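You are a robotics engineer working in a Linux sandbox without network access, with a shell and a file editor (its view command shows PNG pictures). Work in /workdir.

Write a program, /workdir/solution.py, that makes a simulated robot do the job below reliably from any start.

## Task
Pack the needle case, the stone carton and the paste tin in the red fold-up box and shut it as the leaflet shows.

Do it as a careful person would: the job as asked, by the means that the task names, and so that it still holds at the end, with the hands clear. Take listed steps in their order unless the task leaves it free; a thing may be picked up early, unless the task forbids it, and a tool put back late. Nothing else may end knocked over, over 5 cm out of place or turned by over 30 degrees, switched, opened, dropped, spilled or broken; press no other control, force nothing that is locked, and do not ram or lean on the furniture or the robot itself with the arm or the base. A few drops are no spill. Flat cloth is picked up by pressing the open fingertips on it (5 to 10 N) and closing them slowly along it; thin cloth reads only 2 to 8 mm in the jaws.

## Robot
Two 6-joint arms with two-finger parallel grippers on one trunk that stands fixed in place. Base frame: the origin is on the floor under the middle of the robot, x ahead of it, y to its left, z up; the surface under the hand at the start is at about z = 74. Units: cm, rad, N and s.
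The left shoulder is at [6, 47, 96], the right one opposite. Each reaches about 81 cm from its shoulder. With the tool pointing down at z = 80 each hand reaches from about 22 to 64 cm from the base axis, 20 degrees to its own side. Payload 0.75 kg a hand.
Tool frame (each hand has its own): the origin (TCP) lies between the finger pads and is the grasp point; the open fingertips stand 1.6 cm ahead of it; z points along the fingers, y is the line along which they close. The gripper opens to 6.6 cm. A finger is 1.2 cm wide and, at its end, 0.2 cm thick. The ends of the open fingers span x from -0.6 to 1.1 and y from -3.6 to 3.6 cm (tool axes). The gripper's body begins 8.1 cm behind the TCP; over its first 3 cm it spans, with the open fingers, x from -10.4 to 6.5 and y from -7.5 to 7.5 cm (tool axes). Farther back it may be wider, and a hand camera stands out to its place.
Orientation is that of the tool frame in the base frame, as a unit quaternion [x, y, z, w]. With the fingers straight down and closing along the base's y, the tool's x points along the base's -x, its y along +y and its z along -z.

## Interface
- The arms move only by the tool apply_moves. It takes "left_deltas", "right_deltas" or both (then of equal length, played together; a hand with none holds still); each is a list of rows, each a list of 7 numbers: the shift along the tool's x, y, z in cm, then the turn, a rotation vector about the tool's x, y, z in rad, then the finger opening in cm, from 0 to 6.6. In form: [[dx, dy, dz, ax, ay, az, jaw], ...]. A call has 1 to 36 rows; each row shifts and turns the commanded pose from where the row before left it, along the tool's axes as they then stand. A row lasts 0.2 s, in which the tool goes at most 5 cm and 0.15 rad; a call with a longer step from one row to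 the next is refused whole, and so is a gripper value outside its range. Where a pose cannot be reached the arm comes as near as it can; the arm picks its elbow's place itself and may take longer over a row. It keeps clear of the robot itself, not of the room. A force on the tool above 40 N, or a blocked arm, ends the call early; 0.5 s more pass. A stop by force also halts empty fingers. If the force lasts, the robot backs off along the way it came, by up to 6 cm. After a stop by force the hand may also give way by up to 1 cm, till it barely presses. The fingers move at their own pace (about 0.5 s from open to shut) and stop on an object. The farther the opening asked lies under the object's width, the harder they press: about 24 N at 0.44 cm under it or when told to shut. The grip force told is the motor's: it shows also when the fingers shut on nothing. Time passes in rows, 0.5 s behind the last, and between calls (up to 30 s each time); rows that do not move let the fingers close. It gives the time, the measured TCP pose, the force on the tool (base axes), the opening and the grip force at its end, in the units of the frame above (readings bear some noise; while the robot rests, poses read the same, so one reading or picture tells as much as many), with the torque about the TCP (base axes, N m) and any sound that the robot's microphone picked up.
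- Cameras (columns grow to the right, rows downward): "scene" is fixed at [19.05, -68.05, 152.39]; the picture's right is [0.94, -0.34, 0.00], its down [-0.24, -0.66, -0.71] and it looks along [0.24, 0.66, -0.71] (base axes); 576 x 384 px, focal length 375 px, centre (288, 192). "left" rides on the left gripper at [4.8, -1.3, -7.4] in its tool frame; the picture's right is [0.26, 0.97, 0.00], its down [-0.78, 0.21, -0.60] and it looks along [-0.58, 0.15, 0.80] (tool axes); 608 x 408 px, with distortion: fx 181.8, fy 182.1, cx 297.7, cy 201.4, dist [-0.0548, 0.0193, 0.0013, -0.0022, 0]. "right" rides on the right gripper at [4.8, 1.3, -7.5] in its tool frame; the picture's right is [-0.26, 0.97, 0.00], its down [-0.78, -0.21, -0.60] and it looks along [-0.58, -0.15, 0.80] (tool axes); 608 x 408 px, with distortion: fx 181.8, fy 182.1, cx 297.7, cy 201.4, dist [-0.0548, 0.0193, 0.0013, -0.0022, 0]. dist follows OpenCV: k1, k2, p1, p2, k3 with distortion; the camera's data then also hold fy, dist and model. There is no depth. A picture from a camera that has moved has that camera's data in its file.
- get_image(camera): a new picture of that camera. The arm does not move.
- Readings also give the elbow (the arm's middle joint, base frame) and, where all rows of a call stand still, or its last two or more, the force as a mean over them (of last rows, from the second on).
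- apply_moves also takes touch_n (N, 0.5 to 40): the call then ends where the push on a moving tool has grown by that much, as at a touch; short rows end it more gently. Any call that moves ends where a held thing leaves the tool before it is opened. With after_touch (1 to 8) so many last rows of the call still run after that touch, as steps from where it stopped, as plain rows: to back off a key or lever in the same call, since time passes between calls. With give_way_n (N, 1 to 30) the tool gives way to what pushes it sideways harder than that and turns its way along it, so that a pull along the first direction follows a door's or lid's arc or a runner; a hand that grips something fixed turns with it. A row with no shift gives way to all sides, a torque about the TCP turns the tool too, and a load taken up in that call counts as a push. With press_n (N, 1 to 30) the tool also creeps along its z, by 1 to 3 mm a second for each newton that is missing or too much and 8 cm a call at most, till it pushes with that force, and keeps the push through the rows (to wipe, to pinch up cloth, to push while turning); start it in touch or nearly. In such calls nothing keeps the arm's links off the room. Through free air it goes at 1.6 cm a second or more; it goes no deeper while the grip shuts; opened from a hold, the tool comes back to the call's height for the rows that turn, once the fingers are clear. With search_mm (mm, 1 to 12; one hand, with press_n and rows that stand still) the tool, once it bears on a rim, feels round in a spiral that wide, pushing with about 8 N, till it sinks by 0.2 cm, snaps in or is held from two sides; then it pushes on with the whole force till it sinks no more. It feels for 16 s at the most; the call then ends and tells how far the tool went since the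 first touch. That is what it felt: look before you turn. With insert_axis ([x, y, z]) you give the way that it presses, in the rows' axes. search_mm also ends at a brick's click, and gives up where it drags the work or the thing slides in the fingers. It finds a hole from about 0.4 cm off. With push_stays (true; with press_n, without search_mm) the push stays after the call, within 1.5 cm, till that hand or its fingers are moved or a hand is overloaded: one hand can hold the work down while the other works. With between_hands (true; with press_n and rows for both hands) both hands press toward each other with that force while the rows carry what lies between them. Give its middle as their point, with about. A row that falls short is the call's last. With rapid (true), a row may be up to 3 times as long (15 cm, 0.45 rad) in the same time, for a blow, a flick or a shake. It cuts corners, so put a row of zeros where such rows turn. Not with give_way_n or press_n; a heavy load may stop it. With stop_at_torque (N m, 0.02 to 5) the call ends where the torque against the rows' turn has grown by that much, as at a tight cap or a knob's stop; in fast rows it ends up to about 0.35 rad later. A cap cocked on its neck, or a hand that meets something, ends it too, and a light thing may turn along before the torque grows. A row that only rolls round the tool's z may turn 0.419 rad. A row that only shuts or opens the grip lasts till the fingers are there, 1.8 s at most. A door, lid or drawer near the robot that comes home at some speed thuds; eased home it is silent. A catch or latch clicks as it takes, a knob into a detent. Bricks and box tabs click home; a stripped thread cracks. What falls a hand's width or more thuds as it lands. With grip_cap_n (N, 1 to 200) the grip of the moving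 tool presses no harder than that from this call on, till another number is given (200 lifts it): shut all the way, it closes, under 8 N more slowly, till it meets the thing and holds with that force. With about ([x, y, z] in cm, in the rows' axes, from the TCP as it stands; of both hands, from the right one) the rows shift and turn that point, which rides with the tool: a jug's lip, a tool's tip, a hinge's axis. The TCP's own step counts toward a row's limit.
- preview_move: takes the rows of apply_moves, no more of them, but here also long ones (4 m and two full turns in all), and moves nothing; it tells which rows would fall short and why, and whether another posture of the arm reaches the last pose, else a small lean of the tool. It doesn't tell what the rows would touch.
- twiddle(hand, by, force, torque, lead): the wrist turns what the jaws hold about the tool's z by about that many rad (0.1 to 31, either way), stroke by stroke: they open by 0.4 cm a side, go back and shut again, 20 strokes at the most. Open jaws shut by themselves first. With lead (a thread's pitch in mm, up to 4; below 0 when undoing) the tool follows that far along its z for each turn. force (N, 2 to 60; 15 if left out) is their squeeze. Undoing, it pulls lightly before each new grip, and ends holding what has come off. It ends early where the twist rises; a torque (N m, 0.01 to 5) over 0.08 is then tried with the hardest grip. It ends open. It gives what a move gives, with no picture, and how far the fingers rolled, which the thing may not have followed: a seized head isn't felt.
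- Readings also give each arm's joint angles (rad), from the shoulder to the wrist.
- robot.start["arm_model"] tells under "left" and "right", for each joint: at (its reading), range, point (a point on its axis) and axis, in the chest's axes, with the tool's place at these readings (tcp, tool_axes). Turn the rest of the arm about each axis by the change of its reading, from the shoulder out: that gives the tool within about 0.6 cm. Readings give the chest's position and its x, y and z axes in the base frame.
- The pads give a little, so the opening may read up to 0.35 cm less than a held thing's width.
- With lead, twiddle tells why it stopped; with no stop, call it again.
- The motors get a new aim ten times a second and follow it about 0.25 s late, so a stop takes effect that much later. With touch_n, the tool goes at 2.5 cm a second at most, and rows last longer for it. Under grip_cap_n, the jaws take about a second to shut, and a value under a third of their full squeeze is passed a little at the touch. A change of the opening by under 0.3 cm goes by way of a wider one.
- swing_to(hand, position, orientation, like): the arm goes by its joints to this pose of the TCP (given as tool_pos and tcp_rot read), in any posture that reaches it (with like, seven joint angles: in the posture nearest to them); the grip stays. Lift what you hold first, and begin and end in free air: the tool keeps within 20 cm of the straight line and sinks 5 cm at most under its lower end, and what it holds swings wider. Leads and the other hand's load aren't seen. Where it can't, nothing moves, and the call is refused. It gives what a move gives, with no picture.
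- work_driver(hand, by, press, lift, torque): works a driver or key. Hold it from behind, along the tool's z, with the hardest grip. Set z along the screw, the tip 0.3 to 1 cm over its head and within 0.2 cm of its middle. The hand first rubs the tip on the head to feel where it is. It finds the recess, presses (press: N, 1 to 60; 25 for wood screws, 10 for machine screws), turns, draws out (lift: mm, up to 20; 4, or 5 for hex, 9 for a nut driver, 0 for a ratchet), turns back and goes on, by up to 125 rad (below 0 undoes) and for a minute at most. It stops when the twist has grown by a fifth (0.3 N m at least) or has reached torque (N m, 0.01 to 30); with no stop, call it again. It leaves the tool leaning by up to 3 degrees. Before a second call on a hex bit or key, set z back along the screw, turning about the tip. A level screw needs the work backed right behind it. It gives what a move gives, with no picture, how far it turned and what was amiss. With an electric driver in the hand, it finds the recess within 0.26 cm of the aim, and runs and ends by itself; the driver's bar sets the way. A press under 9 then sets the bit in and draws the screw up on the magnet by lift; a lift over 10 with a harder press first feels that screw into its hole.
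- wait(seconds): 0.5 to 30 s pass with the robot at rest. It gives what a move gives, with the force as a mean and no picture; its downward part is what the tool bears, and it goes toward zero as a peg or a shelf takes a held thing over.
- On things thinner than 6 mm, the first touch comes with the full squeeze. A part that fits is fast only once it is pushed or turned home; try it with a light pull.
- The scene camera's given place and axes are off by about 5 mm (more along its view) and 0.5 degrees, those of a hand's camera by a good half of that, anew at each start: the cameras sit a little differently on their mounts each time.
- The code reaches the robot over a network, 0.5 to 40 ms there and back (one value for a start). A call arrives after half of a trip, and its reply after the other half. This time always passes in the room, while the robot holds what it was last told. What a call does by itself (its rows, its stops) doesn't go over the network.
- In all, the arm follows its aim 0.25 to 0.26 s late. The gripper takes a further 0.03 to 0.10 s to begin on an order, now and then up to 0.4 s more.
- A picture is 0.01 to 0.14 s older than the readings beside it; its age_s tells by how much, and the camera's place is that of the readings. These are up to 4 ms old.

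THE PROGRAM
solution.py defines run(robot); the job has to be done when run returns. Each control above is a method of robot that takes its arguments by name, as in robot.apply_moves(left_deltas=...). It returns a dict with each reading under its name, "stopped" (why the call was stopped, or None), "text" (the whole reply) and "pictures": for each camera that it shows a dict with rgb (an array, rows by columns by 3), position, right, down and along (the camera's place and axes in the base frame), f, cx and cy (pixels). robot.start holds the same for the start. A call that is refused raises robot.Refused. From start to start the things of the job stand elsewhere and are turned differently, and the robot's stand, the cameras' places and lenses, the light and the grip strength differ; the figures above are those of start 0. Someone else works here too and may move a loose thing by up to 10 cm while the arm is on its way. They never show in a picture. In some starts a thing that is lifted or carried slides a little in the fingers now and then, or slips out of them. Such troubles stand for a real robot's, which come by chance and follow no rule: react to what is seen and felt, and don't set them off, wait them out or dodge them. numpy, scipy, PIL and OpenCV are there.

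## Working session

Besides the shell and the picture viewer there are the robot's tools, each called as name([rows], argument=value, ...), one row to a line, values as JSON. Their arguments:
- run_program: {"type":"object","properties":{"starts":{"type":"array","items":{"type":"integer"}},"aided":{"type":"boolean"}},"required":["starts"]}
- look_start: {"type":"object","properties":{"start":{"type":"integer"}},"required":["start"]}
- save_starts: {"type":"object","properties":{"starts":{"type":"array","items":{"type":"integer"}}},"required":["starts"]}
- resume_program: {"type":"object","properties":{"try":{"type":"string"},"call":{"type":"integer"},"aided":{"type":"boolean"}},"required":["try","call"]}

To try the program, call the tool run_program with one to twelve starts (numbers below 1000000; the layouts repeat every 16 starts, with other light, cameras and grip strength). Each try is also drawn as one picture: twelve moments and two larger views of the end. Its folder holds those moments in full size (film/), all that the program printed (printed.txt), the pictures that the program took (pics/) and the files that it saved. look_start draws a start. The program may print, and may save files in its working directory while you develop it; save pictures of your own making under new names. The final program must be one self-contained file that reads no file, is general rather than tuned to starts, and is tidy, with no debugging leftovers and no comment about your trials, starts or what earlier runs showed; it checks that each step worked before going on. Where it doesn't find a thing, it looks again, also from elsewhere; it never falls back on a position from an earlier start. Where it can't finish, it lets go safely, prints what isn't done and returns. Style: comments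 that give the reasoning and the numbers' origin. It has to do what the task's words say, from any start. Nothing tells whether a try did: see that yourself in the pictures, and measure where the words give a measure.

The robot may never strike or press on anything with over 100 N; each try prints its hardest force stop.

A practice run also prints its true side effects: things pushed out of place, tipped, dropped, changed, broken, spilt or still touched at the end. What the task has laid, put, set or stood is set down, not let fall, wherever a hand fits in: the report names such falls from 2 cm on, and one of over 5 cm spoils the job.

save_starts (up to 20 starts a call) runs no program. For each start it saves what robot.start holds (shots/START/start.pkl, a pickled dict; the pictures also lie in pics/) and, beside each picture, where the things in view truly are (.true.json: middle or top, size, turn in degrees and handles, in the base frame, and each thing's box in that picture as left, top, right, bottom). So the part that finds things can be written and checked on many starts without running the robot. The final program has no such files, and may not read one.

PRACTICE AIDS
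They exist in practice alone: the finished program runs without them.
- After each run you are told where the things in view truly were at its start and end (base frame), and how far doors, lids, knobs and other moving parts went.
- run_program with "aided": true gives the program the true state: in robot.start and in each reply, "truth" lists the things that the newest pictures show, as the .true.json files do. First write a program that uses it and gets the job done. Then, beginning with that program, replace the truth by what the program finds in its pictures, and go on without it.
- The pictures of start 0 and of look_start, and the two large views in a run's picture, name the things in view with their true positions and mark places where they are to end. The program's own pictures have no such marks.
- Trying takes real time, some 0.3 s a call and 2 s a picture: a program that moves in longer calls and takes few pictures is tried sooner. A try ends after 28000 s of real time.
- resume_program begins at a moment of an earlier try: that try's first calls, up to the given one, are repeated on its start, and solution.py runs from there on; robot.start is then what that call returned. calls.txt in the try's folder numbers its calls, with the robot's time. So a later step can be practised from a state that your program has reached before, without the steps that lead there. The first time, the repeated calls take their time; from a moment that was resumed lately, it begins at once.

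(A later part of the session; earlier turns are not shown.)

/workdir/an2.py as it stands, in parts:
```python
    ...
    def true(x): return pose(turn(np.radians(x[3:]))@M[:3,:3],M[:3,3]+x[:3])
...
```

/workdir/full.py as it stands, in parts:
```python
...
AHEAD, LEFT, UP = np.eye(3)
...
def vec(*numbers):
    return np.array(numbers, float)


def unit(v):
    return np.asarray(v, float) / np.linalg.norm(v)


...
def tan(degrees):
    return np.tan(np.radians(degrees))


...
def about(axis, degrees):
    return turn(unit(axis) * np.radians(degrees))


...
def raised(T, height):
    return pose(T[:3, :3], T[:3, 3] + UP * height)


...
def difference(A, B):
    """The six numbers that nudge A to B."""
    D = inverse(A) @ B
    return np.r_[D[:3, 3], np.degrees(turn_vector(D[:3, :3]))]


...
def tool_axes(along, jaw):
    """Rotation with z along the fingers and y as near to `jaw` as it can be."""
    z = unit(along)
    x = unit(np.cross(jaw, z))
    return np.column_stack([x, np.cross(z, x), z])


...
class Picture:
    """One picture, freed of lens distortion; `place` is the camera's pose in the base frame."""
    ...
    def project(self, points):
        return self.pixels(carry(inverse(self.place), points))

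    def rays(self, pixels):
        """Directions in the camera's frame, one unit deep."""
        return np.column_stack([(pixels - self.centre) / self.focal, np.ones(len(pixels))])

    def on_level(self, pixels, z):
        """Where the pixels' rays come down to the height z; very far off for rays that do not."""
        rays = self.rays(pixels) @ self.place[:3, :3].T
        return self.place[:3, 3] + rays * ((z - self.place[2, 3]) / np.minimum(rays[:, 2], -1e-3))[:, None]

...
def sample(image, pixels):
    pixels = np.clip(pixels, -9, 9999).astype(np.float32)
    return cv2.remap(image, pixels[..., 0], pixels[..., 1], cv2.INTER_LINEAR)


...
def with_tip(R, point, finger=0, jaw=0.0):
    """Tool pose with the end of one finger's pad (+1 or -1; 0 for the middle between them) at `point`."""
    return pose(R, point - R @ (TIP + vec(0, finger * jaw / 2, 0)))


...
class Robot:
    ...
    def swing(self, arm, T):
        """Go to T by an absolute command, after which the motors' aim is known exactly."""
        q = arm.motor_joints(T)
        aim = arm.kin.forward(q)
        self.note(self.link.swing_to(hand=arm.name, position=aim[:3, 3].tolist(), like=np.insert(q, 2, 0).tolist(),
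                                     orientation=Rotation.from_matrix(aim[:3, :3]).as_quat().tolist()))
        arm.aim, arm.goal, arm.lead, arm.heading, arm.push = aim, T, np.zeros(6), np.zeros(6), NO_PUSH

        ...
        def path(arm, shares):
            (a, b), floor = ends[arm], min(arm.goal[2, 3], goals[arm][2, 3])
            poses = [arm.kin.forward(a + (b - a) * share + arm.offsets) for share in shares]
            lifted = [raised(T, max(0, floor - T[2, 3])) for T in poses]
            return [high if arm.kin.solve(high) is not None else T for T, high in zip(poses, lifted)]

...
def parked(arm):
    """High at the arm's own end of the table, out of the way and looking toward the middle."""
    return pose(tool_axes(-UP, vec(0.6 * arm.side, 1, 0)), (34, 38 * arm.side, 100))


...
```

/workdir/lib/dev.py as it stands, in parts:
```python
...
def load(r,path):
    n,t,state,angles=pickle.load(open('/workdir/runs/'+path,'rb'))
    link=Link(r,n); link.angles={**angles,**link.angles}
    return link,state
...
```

View /workdir/runs/052_start5/film.png

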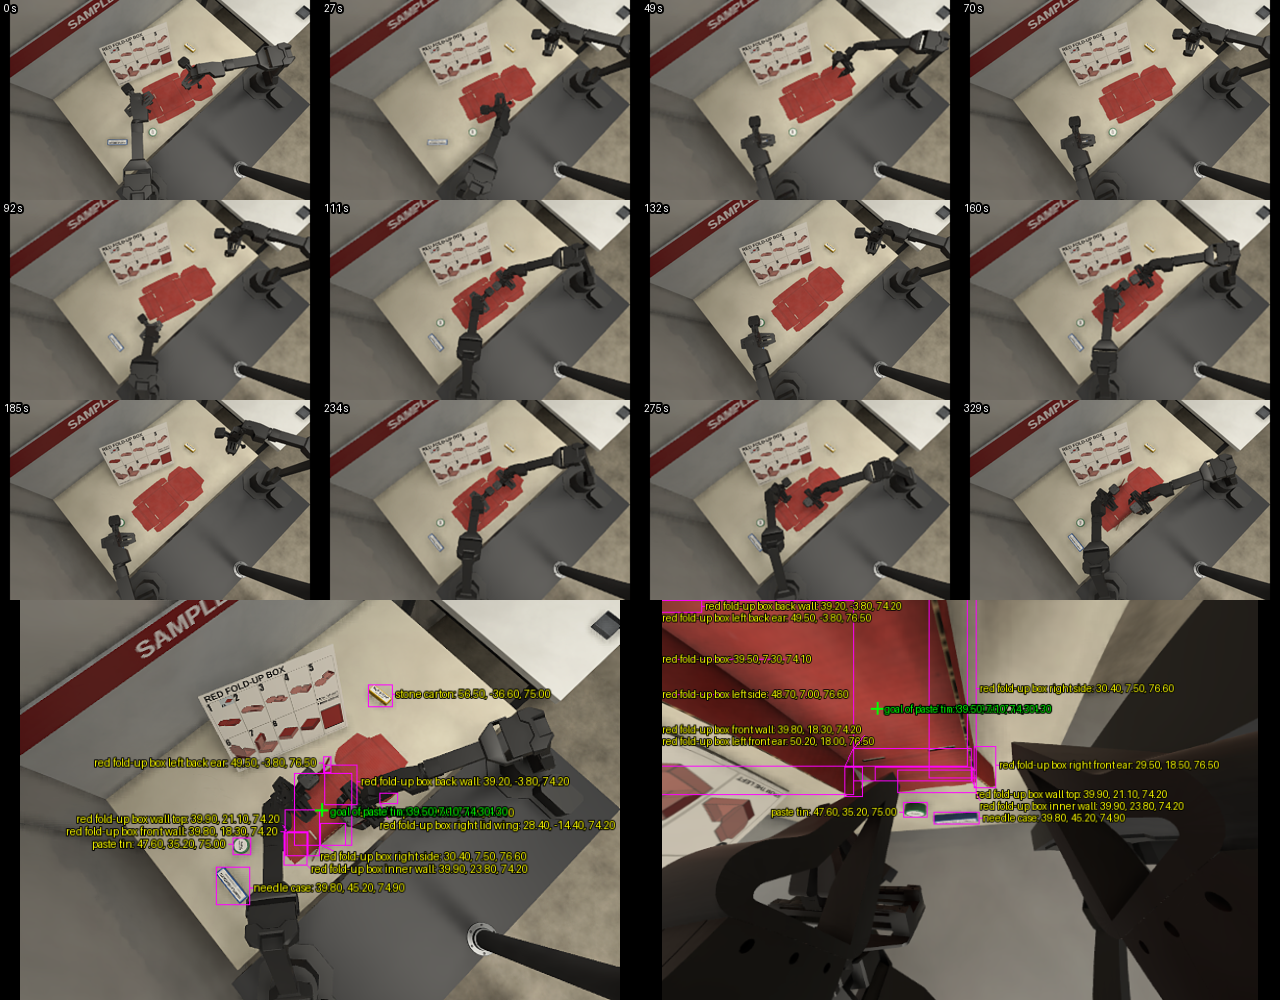

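```bash
cd /workdir && cat lib/clear.py; ls lib; python3 - <<'E'
import json,glob,pickle
for s in range(16):
    d=pickle.load(open(f'shots/{s}/start.pkl','rb'))
    t=json.load(open(glob.glob(f'shots/{s}/pics/*scene.true.json')[0]))
    t=t if isinstance(t,list) else t.get('things',t)
    print(s,d['chest position'],[ (x['name'],x.get('centre'),x.get('size')) for x in t if 'leaf' in x['name'] or 'stand' in x['name']])
print([x['name'] for x in t])
E
```

```text
from fold import *
def spheres(arm,T,jaw):
    S=[(0,y,-10,2.8) for y in (-5.3,-2.7,0,2.7,5.3)]+[(-7.8,0,-10.8,3.0),(4.8,-1.3*arm.side,-8.3,2.0),(0,0,-14,3.5),(0,0,-20,4)]
    for s in (-1,1): S+=[(.4,s*(jaw/2+.4),.9,.7),(0,s*(jaw/2+1.1),-1.5,1.5),(0,s*(jaw/2+1.8),-4.5,2.3)]
    S=np.array(S); P=carry(T,S[:,:3]); q=arm.kin.solve(T)
    if q is not None:
        w=arm.kin.links(q)[2]; P=np.vstack([P,[w[3]+(w[2]-w[3])*k for k in (.2,.4,.6,.8)]]); return P,np.r_[S[:,3],[3.2]*4]
    return P,S[:,3]
def clearance(a,A,ja,b,B,jb):
    (P,r),(Q,s)=spheres(a,A,ja),spheres(b,B,jb)
    D=np.linalg.norm(P[:,None]-Q[None],axis=2)-r[:,None]-s[None]
    return round(D.min(),1),tuple(int(i) for i in np.unravel_index(D.argmin(),D.shape))
__pycache__
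arm.py
calib.py
clear.py
dbg.py
dev.py
fold.py
fold_old.py
fold_v2.py
kin.py
vis.py
0 [0.02, -0.01, 96.0] []
1 [-0.01, 0.0, 96.0] []
2 [0.01, -0.02, 96.03] []
3 [0.02, 0.02, 95.99] []
4 [-0.0, -0.0, 95.98] []
5 [-0.01, -0.0, 96.0] []
6 [0.01, -0.01, 96.0] []
7 [-0.0, -0.0, 96.0] []
8 [0.02, -0.02, 96.0] []
9 [-0.0, -0.01, 95.99] []
10 [-0.0, -0.0, 96.0] []
11 [0.0, -0.01, 96.0] []
12 [0.0, -0.0, 96.0] []
13 [0.01, 0.0, 96.0] []
14 [0.01, -0.01, 96.01] []
15 [-0.0, 0.0, 96.0] []
['needle case', 'red fold-up box inside', 'stone carton', 'paste tin', 'red fold-up box', 'red fold-up box wall top', 'red fold-up box inner wall', 'red fold-up box front wall', 'red fold-up box right back ear', 'red fold-up box left front ear', 'red fold-up box right lid wing', 'red fold-up box back wall', 'red fold-up box right side', 'red fold-up box lid', 'red fold-up box right front ear', 'red fold-up box left side']
```

View /workdir/runs/052_start14/film.png

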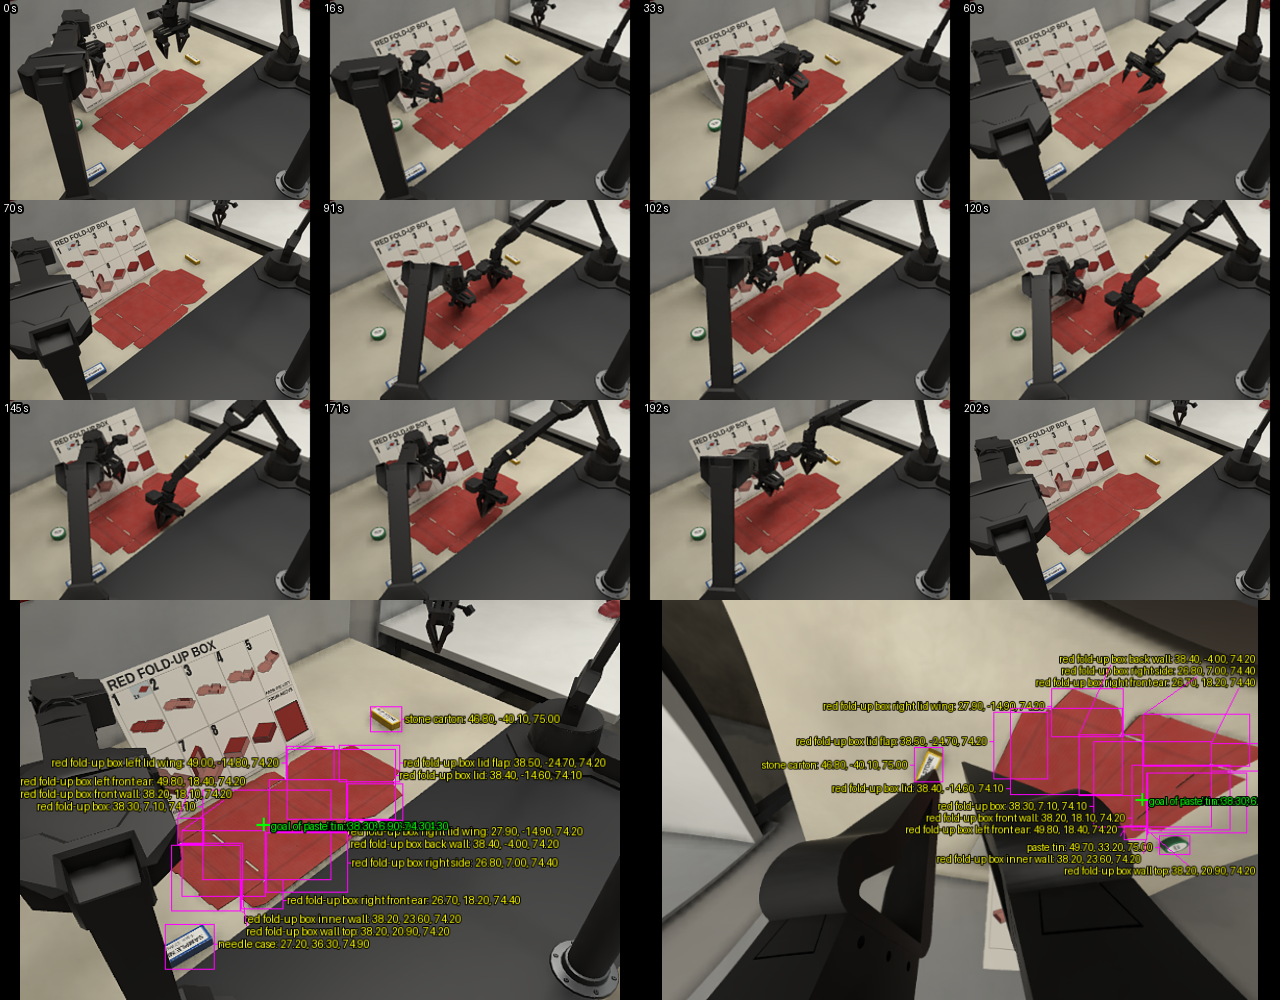

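```bash
cd /workdir && cat > solution.py <<'E'
import sys; sys.path.insert(0,'/workdir')
import numpy as np, re
from full import *
def run(r):
    R=Robot(r)
    for a in R.arms: R.swing(a,parked(a))
    arm=R.arms[1]
    def blocked(T):
        S=arm.aim
        H=raised(T,14); H[0,3]=32
        d1=difference(S,H); d2=difference(H,raised(T,14)); d3=difference(raised(T,14),T)
        rows=[[*map(float,d[:3]),*map(float,np.radians(d[3:])),jaw] for d in (d1,d2,d3)]
        t=r.preview_move(right_deltas=rows)['text']
        return ('body' in t),t
    global jaw
    for jaw in (0.0,6.6):
      for tilt in (30,) if jaw else (10,30,42):
        for lean in (0,7,14,21):
          out=[]
          for depth in (0,3):
            lo,hi=20,29
            for k in range(5):
                x=(lo+hi)/2
                away=-LEFT*arm.side
                M=about(LEFT,lean)@tool_axes(away*tan(tilt)-UP,np.cross(UP,away))
                b,t=blocked(with_tip(M,vec(x,7,74.5-depth)))
                if b: lo=x
                else: hi=x
            out.append(round(hi,1))
          print('jaw',jaw,'tilt',tilt,'lean',lean,'xmin at depth 0,3',out)
    print(t)
E
```

```text
(no output)
```

run_program(starts=[14], aided=true)

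```text
start 14: the program ran to its end; ended at 6 s after 162 calls; force stops 0; side effects: none; picture: runs/053_start14/film.png
truly, at the start (base frame, cm): needle case middle [27.2, 36.3, 74.9], turned 82.0 degrees; red fold-up box inside top [37.5, 2.6, 74.3], turned -177.0 degrees; stone carton middle [46.8, -40.1, 75.0], turned 171.0 degrees; paste tin middle [49.1, 26.5, 75.0], turned -112.0 degrees; red fold-up box middle [37.5, 2.8, 74.1], turned -177.0 degrees; red fold-up box back wall middle [38.0, -8.3, 74.1], turned to -0.0 degrees (shut 90.0, open 0.0); red fold-up box right back ear middle [26.4, -8.8, 74.1], turned to 0.0 degrees (shut 90.0, open 0.0); red fold-up box inner wall middle [36.8, 19.3, 74.1], turned to 0.0 degrees (shut 90.0, open 0.0); red fold-up box lid middle [38.5, -18.8, 74.1], turned to 0.0 degrees (shut 90.0, open 0.0); red fold-up box wall top middle [36.9, 16.6, 74.1], turned to -0.0 degrees (shut 90.0, open 0.0); red fold-up box right lid wing middle [27.9, -19.6, 74.1], turned to 0.0 degrees (shut 90.0, open 0.0); red fold-up box front wall middle [37.0, 13.8, 74.1], turned to -0.0 degrees (shut 90.0, open 0.0); red fold-up box left front ear middle [48.5, 14.5, 74.1], turned to -0.0 degrees (shut 90.0, open 0.0); red fold-up box right side middle [25.9, 2.2, 74.1], turned to 0.0 degrees (shut 90.0, open 0.0); red fold-up box left back ear middle [49.5, -7.7, 74.1], turned to 0.0 degrees (shut 90.0, open 0.0); red fold-up box left lid wing middle [49.0, -18.7, 74.1], turned to 0.0 degrees (shut 90.0, open 0.0)
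truly, at the end (base frame, cm): needle case middle [27.2, 36.3, 74.9], turned 82.0 degrees; red fold-up box inside top [37.5, 2.6, 74.3], turned -177.0 degrees; stone carton middle [46.8, -40.1, 75.0], turned 171.0 degrees; paste tin middle [49.1, 26.5, 75.0], turned -112.0 degrees; red fold-up box middle [37.5, 2.8, 74.1], turned -177.0 degrees; red fold-up box lid flap middle [38.9, -28.9, 74.1], turned to 0.0 degrees (shut 90.0, open 0.0); red fold-up box inner wall middle [36.8, 19.3, 74.1], turned to 0.0 degrees (shut 90.0, open 0.0); red fold-up box right lid wing middle [27.9, -19.6, 74.1], turned to 0.0 degrees (shut 90.0, open 0.0); red fold-up box lid middle [38.5, -18.8, 74.1], turned to 0.0 degrees (shut 90.0, open 0.0); red fold-up box wall top middle [36.9, 16.6, 74.1], turned to -0.0 degrees (shut 90.0, open 0.0); red fold-up box front wall middle [37.0, 13.8, 74.1], turned to -0.0 degrees (shut 90.0, open 0.0); red fold-up box left lid wing middle [49.0, -18.7, 74.1], turned to 0.0 degrees (shut 90.0, open 0.0); red fold-up box right front ear middle [25.4, 13.5, 74.1], turned to -0.0 degrees (shut 90.0, open 0.0); red fold-up box left front ear middle [48.5, 14.5, 74.1], turned to -0.0 degrees (shut 90.0, open 0.0); red fold-up box back wall middle [38.0, -8.3, 74.1], turned to -0.0 degrees (shut 90.0, open 0.0); red fold-up box right back ear middle [26.4, -8.8, 74.1], turned to 0.0 degrees (shut 90.0, open 0.0)
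truly, parts that move: red fold-up box back wall turns from 90 (shut) to 0 (open) degrees: -0 at the start, -0 to -0 on the way, -0 at the end; red fold-up box right back ear turns from 90 (shut) to 0 (open) degrees: 0 at the start, 0 to 0 on the way, 0 at the end; red fold-up box inner wall turns from 90 (shut) to 0 (open) degrees: 0 at the start, 0 to 0 on the way, 0 at the end; red fold-up box lid turns from 90 (shut) to 0 (open) degrees: 0 at the start, 0 to 0 on the way, 0 at the end; red fold-up box wall top turns from 90 (shut) to 0 (open) degrees: -0 at the start, -0 to -0 on the way, -0 at the end; red fold-up box right lid wing turns from 90 (shut) to 0 (open) degrees: 0 at the start, 0 to 0 on the way, 0 at the end; red fold-up box front wall turns from 90 (shut) to 0 (open) degrees: -0 at the start, -0 to -0 on the way, -0 at the end; red fold-up box left front ear turns from 90 (shut) to 0 (open) degrees: -0 at the start, -0 to -0 on the way, -0 at the end
jaw 0.0 tilt 10 lean 0 xmin at depth 0,3 [25.1, 25.3]
jaw 0.0 tilt 10 lean 7 xmin at depth 0,3 [23.1, 24.2]
jaw 0.0 tilt 10 lean 14 xmin at depth 0,3 [22.2, 23.1]
jaw 0.0 tilt 10 lean 21 xmin at depth 0,3 [20.3, 20.3]
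jaw 0.0 tilt 30 lean 0 xmin at depth 0,3 [25.3, 25.3]
jaw 0.0 tilt 30 lean 7 xmin at depth 0,3 [24.2, 24.5]
jaw 0.0 tilt 30 lean 14 xmin at depth 0,3 [22.8, 23.4]
jaw 0.0 tilt 30 lean 21 xmin at depth 0,3 [22.0, 22.2]
jaw 0.0 tilt 42 lean 0 xmin at depth 0,3 [25.3, 25.3]
jaw 0.0 tilt 42 lean 7 xmin at depth 0,3 [24.5, 24.5]
jaw 0.0 tilt 42 lean 14 xmin at depth 0,3 [23.7, 23.7]
jaw 0.0 tilt 42 lean 21 xmin at depth 0,3 [22.5, 22.5]
jaw 6.6 tilt 30 lean 0 xmin at depth 0,3 [25.3, 25.3]
jaw 6.6 tilt 30 lean 7 xmin at depth 0,3 [24.2, 24.5]
jaw 6.6 tilt 30 lean 14 xmin at depth 0,3 [22.8, 23.4]
jaw 6.6 tilt 30 lean 21 xmin at depth 0,3 [22.0, 22.2]
right hand would fall short: row 3 (row 3: the arm would meet the robot's body; short by 2.2 cm and 0.0 rad; no clear posture reaches the last pose from here; it does with the tool turned by [-0.244, 0.0, 0.087] rad about the base axes)
```

```bash
cd /workdir && ls runs/052_start14/pics | tr '\n' ' ' | cut -c1-1500; python3 - <<'E'
import full,pickle,json,glob,cv2,numpy as np
from PIL import Image
def pic(run,n,cam,place):
    f=glob.glob(f'runs/{run}/pics/*{cam}.png'); return sorted(f)
print(pic('052_start14',0,'scene',None))
d=pickle.load(open('runs/052_start14/fit_058.pkl','rb')); print(d['n'],len(d['cams']))
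E
```

```text
000_left.json 000_left.png 000_right.json 000_right.png 000_scene.json 000_scene.png 003_scene.json 003_scene.png 005_left.json 005_left.png 008_left.json 008_left.png 011_left.json 011_left.png 013_left.json 013_left.png 016_left.json 016_left.png 019_left.json 019_left.png 023_right.json 023_right.png 025_right.json 025_right.png 028_right.json 028_right.png 030_right.json 030_right.png 033_right.json 033_right.png 036_right.json 036_right.png 038_scene.json 038_scene.png 039_scene.json 039_scene.png 040_left.json 040_left.png 041_right.json 041_right.png 043_left.json 043_left.png 045_left.json 045_left.png 049_left.json 049_left.png 054_left.json 054_left.png 061_left.json 061_left.png 062_right.json 062_right.png 069_left.json 069_left.png 070_right.json 070_right.png 071_scene.json 071_scene.png 092_left.json 092_left.png 096_left.json 096_left.png 097_right.json 097_right.png 117_left.json 117_left.png 121_left.json 121_left.png 122_right.json 122_right.png 128_left.json 128_left.png 129_right.json 129_right.png 135_left.json 135_left.png 136_right.json 136_right.png 144_left.json 144_left.png 145_right.json 145_right.png 146_scene.json 146_scene.png 
['runs/052_start14/pics/000_scene.png', 'runs/052_start14/pics/003_scene.png', 'runs/052_start14/pics/038_scene.png', 'runs/052_start14/pics/039_scene.png', 'runs/052_start14/pics/071_scene.png', 'runs/052_start14/pics/146_scene.png']
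58 3
```

```bash
cd /workdir && python3 - <<'E'
import full,pickle,json,glob,cv2,numpy as np
from PIL import Image
def load(f,place):
    d=json.load(open(f+'.json')); d=d.get('camera',d) if isinstance(d.get('camera'),dict) else d
    d['rgb']=np.array(Image.open(f+'.png').convert('RGB')); return full.Picture(d,place)
d=pickle.load(open('runs/052_start14/fit_058.pkl','rb'))
ims=[]
xs,ys=np.meshgrid(np.arange(70,15,-0.1),np.arange(35,-35,-0.1),indexing='ij')
G=np.stack([xs,ys,0*xs+74],-1)
for f,c in (('069_left',0),('071_scene',2)):
    p=load('runs/052_start14/pics/'+f,d['cams'][c])
    im=np.clip(full.sample(p.rgb,p.project(G)),0,255).astype(np.uint8)[:,:,::-1].copy()
    for x in (50,52,54,56,58): 
        r=int((70-x)*10); cv2.line(im,(0,r),(60,r),(0,255,0),1); cv2.line(im,(320,r),(340,r),(0,255,0),1);cv2.line(im,(640,r),(700,r),(0,255,0),1); cv2.putText(im,str(x),(62,r+4),0,.4,(0,255,0),1)
    ims.append(im)
cv2.imwrite('v/a.png',np.hstack(ims))
E
```

```text
(no output)
```

View /workdir/v/a.png

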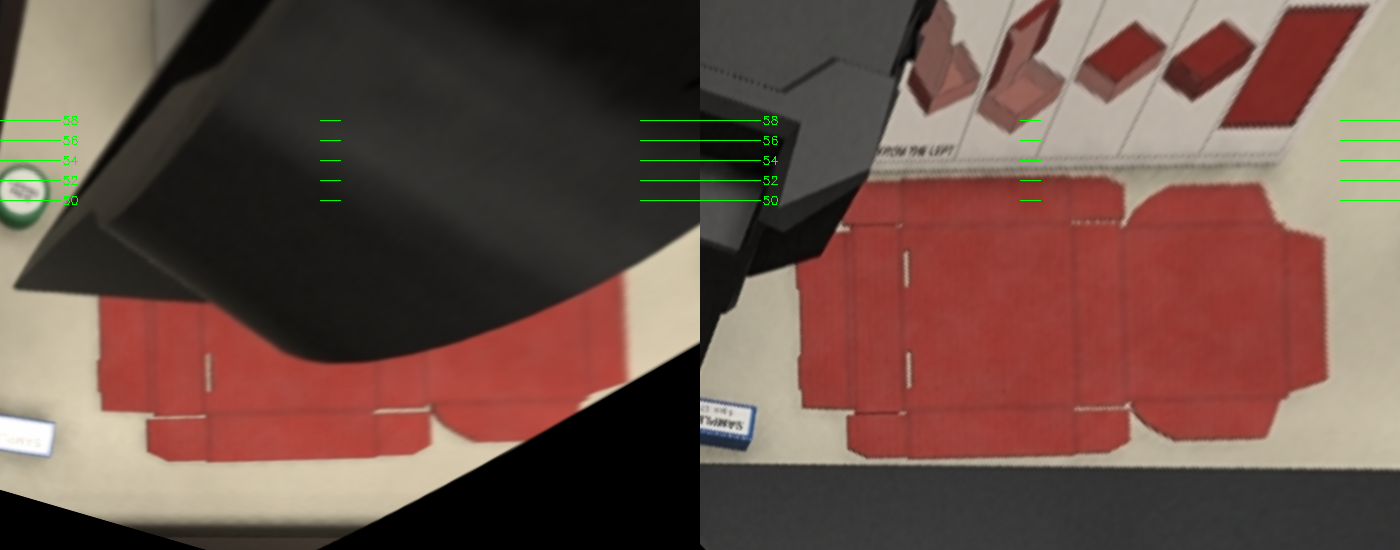

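```bash
cd /workdir && python3 - <<'E'
import cv2,numpy as np
a=cv2.imread('runs/052_start14/pics/071_scene.png'); b=cv2.imread('runs/052_start5/pics/'+sorted(f for f in __import__('os').listdir('runs/052_start5/pics') if f.endswith('scene.png'))[-1])
im=np.vstack([cv2.resize(i[:260],None,fx=2.4,fy=2.4,interpolation=cv2.INTER_CUBIC) for i in (a,b)])
cv2.imwrite('v/a.png',im)
E
```

```text
(no output)
```

View /workdir/v/a.png

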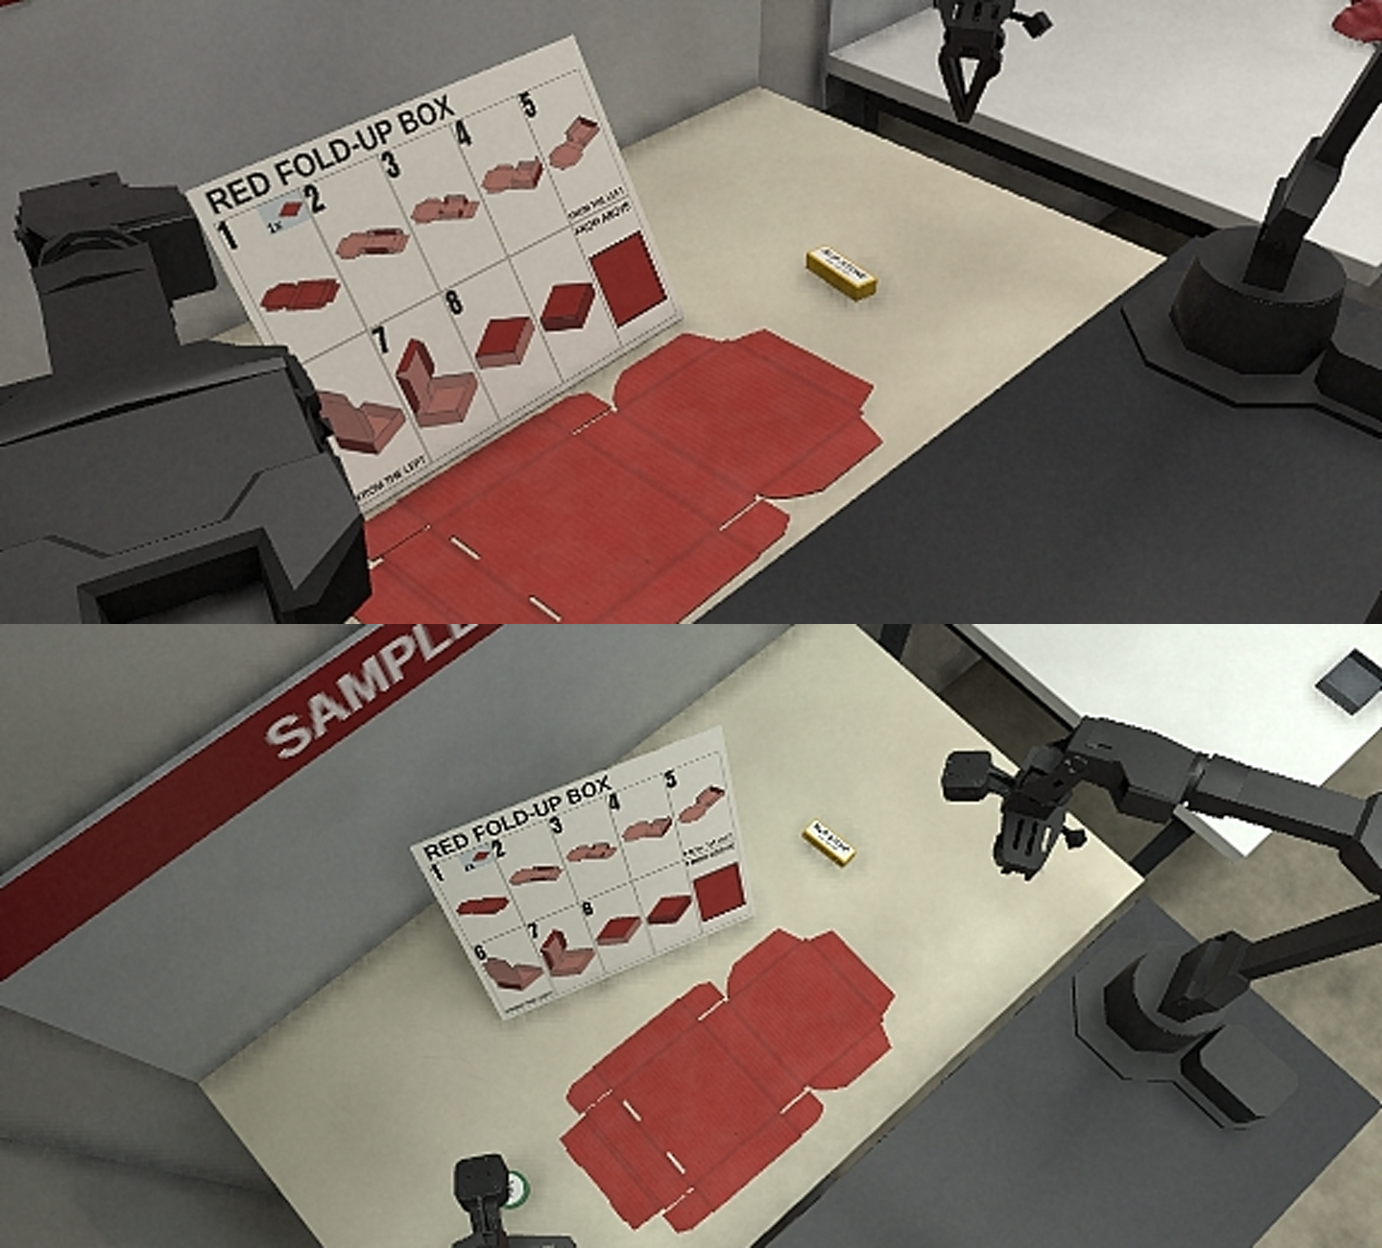

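```bash
cd /workdir && python3 - <<'E'
import full,pickle,json,glob,cv2,numpy as np,os
from PIL import Image
def load(f,place):
    d=json.load(open(f+'.json')); d['rgb']=np.array(Image.open(f+'.png').convert('RGB')); return full.Picture(d,place)
for run,n,f,pts in (('052_start14',58,'071_scene',[(682,318),(365,513),(575,35),(186,192),(618,326)]),('052_start5',109,None,[(752,917-624),(503,1019-624),(721,727-624),(411,845-624),(703,921-624)])):
    f=f or sorted(x for x in os.listdir(f'runs/{run}/pics') if x.endswith('scene.png'))[-1][:-4]
    d=pickle.load(open(f'runs/{run}/fit_{n:03d}.pkl','rb')); p=load(f'runs/{run}/pics/'+f,d['cams'][2])
    uv=(np.array(pts,float)+.5)/2.4-.5
    A,B=p.on_level(uv[:2],74); t=full.unit(B-A); print('cam',p.place[:3,3],'foot',A,B,'len',np.linalg.norm(A-B))
    r=p.rays(uv[2:3])[0]@p.place[:3,:3].T; C=p.place[:3,3]; s=((A-C)@t)/(r@t); P=C+s*r; print('top',P,'lean',np.degrees(np.arctan2(np.linalg.norm((P-A)[:2]),P[2]-74)),'red',p.on_level(uv[4:5],74))
E
```

```text
cam [-23.33  55.58 150.96] foot [ 53.64 -22.75  74.  ] [52.79 17.8  74.  ] len 40.56125260095232
top [ 67.83 -22.45 100.54] lean 28.13517049914933 red [[ 57.4  -17.05  74.  ]]
cam [ 21.25  24.13 187.85] foot [ 55.63 -19.23  74.  ] [68.46 20.07 74.  ] len 41.346036552227154
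top [ 69.04 -23.61 101.31] lean 27.317524941719558 red [[ 60.22 -13.1   74.  ]]
```

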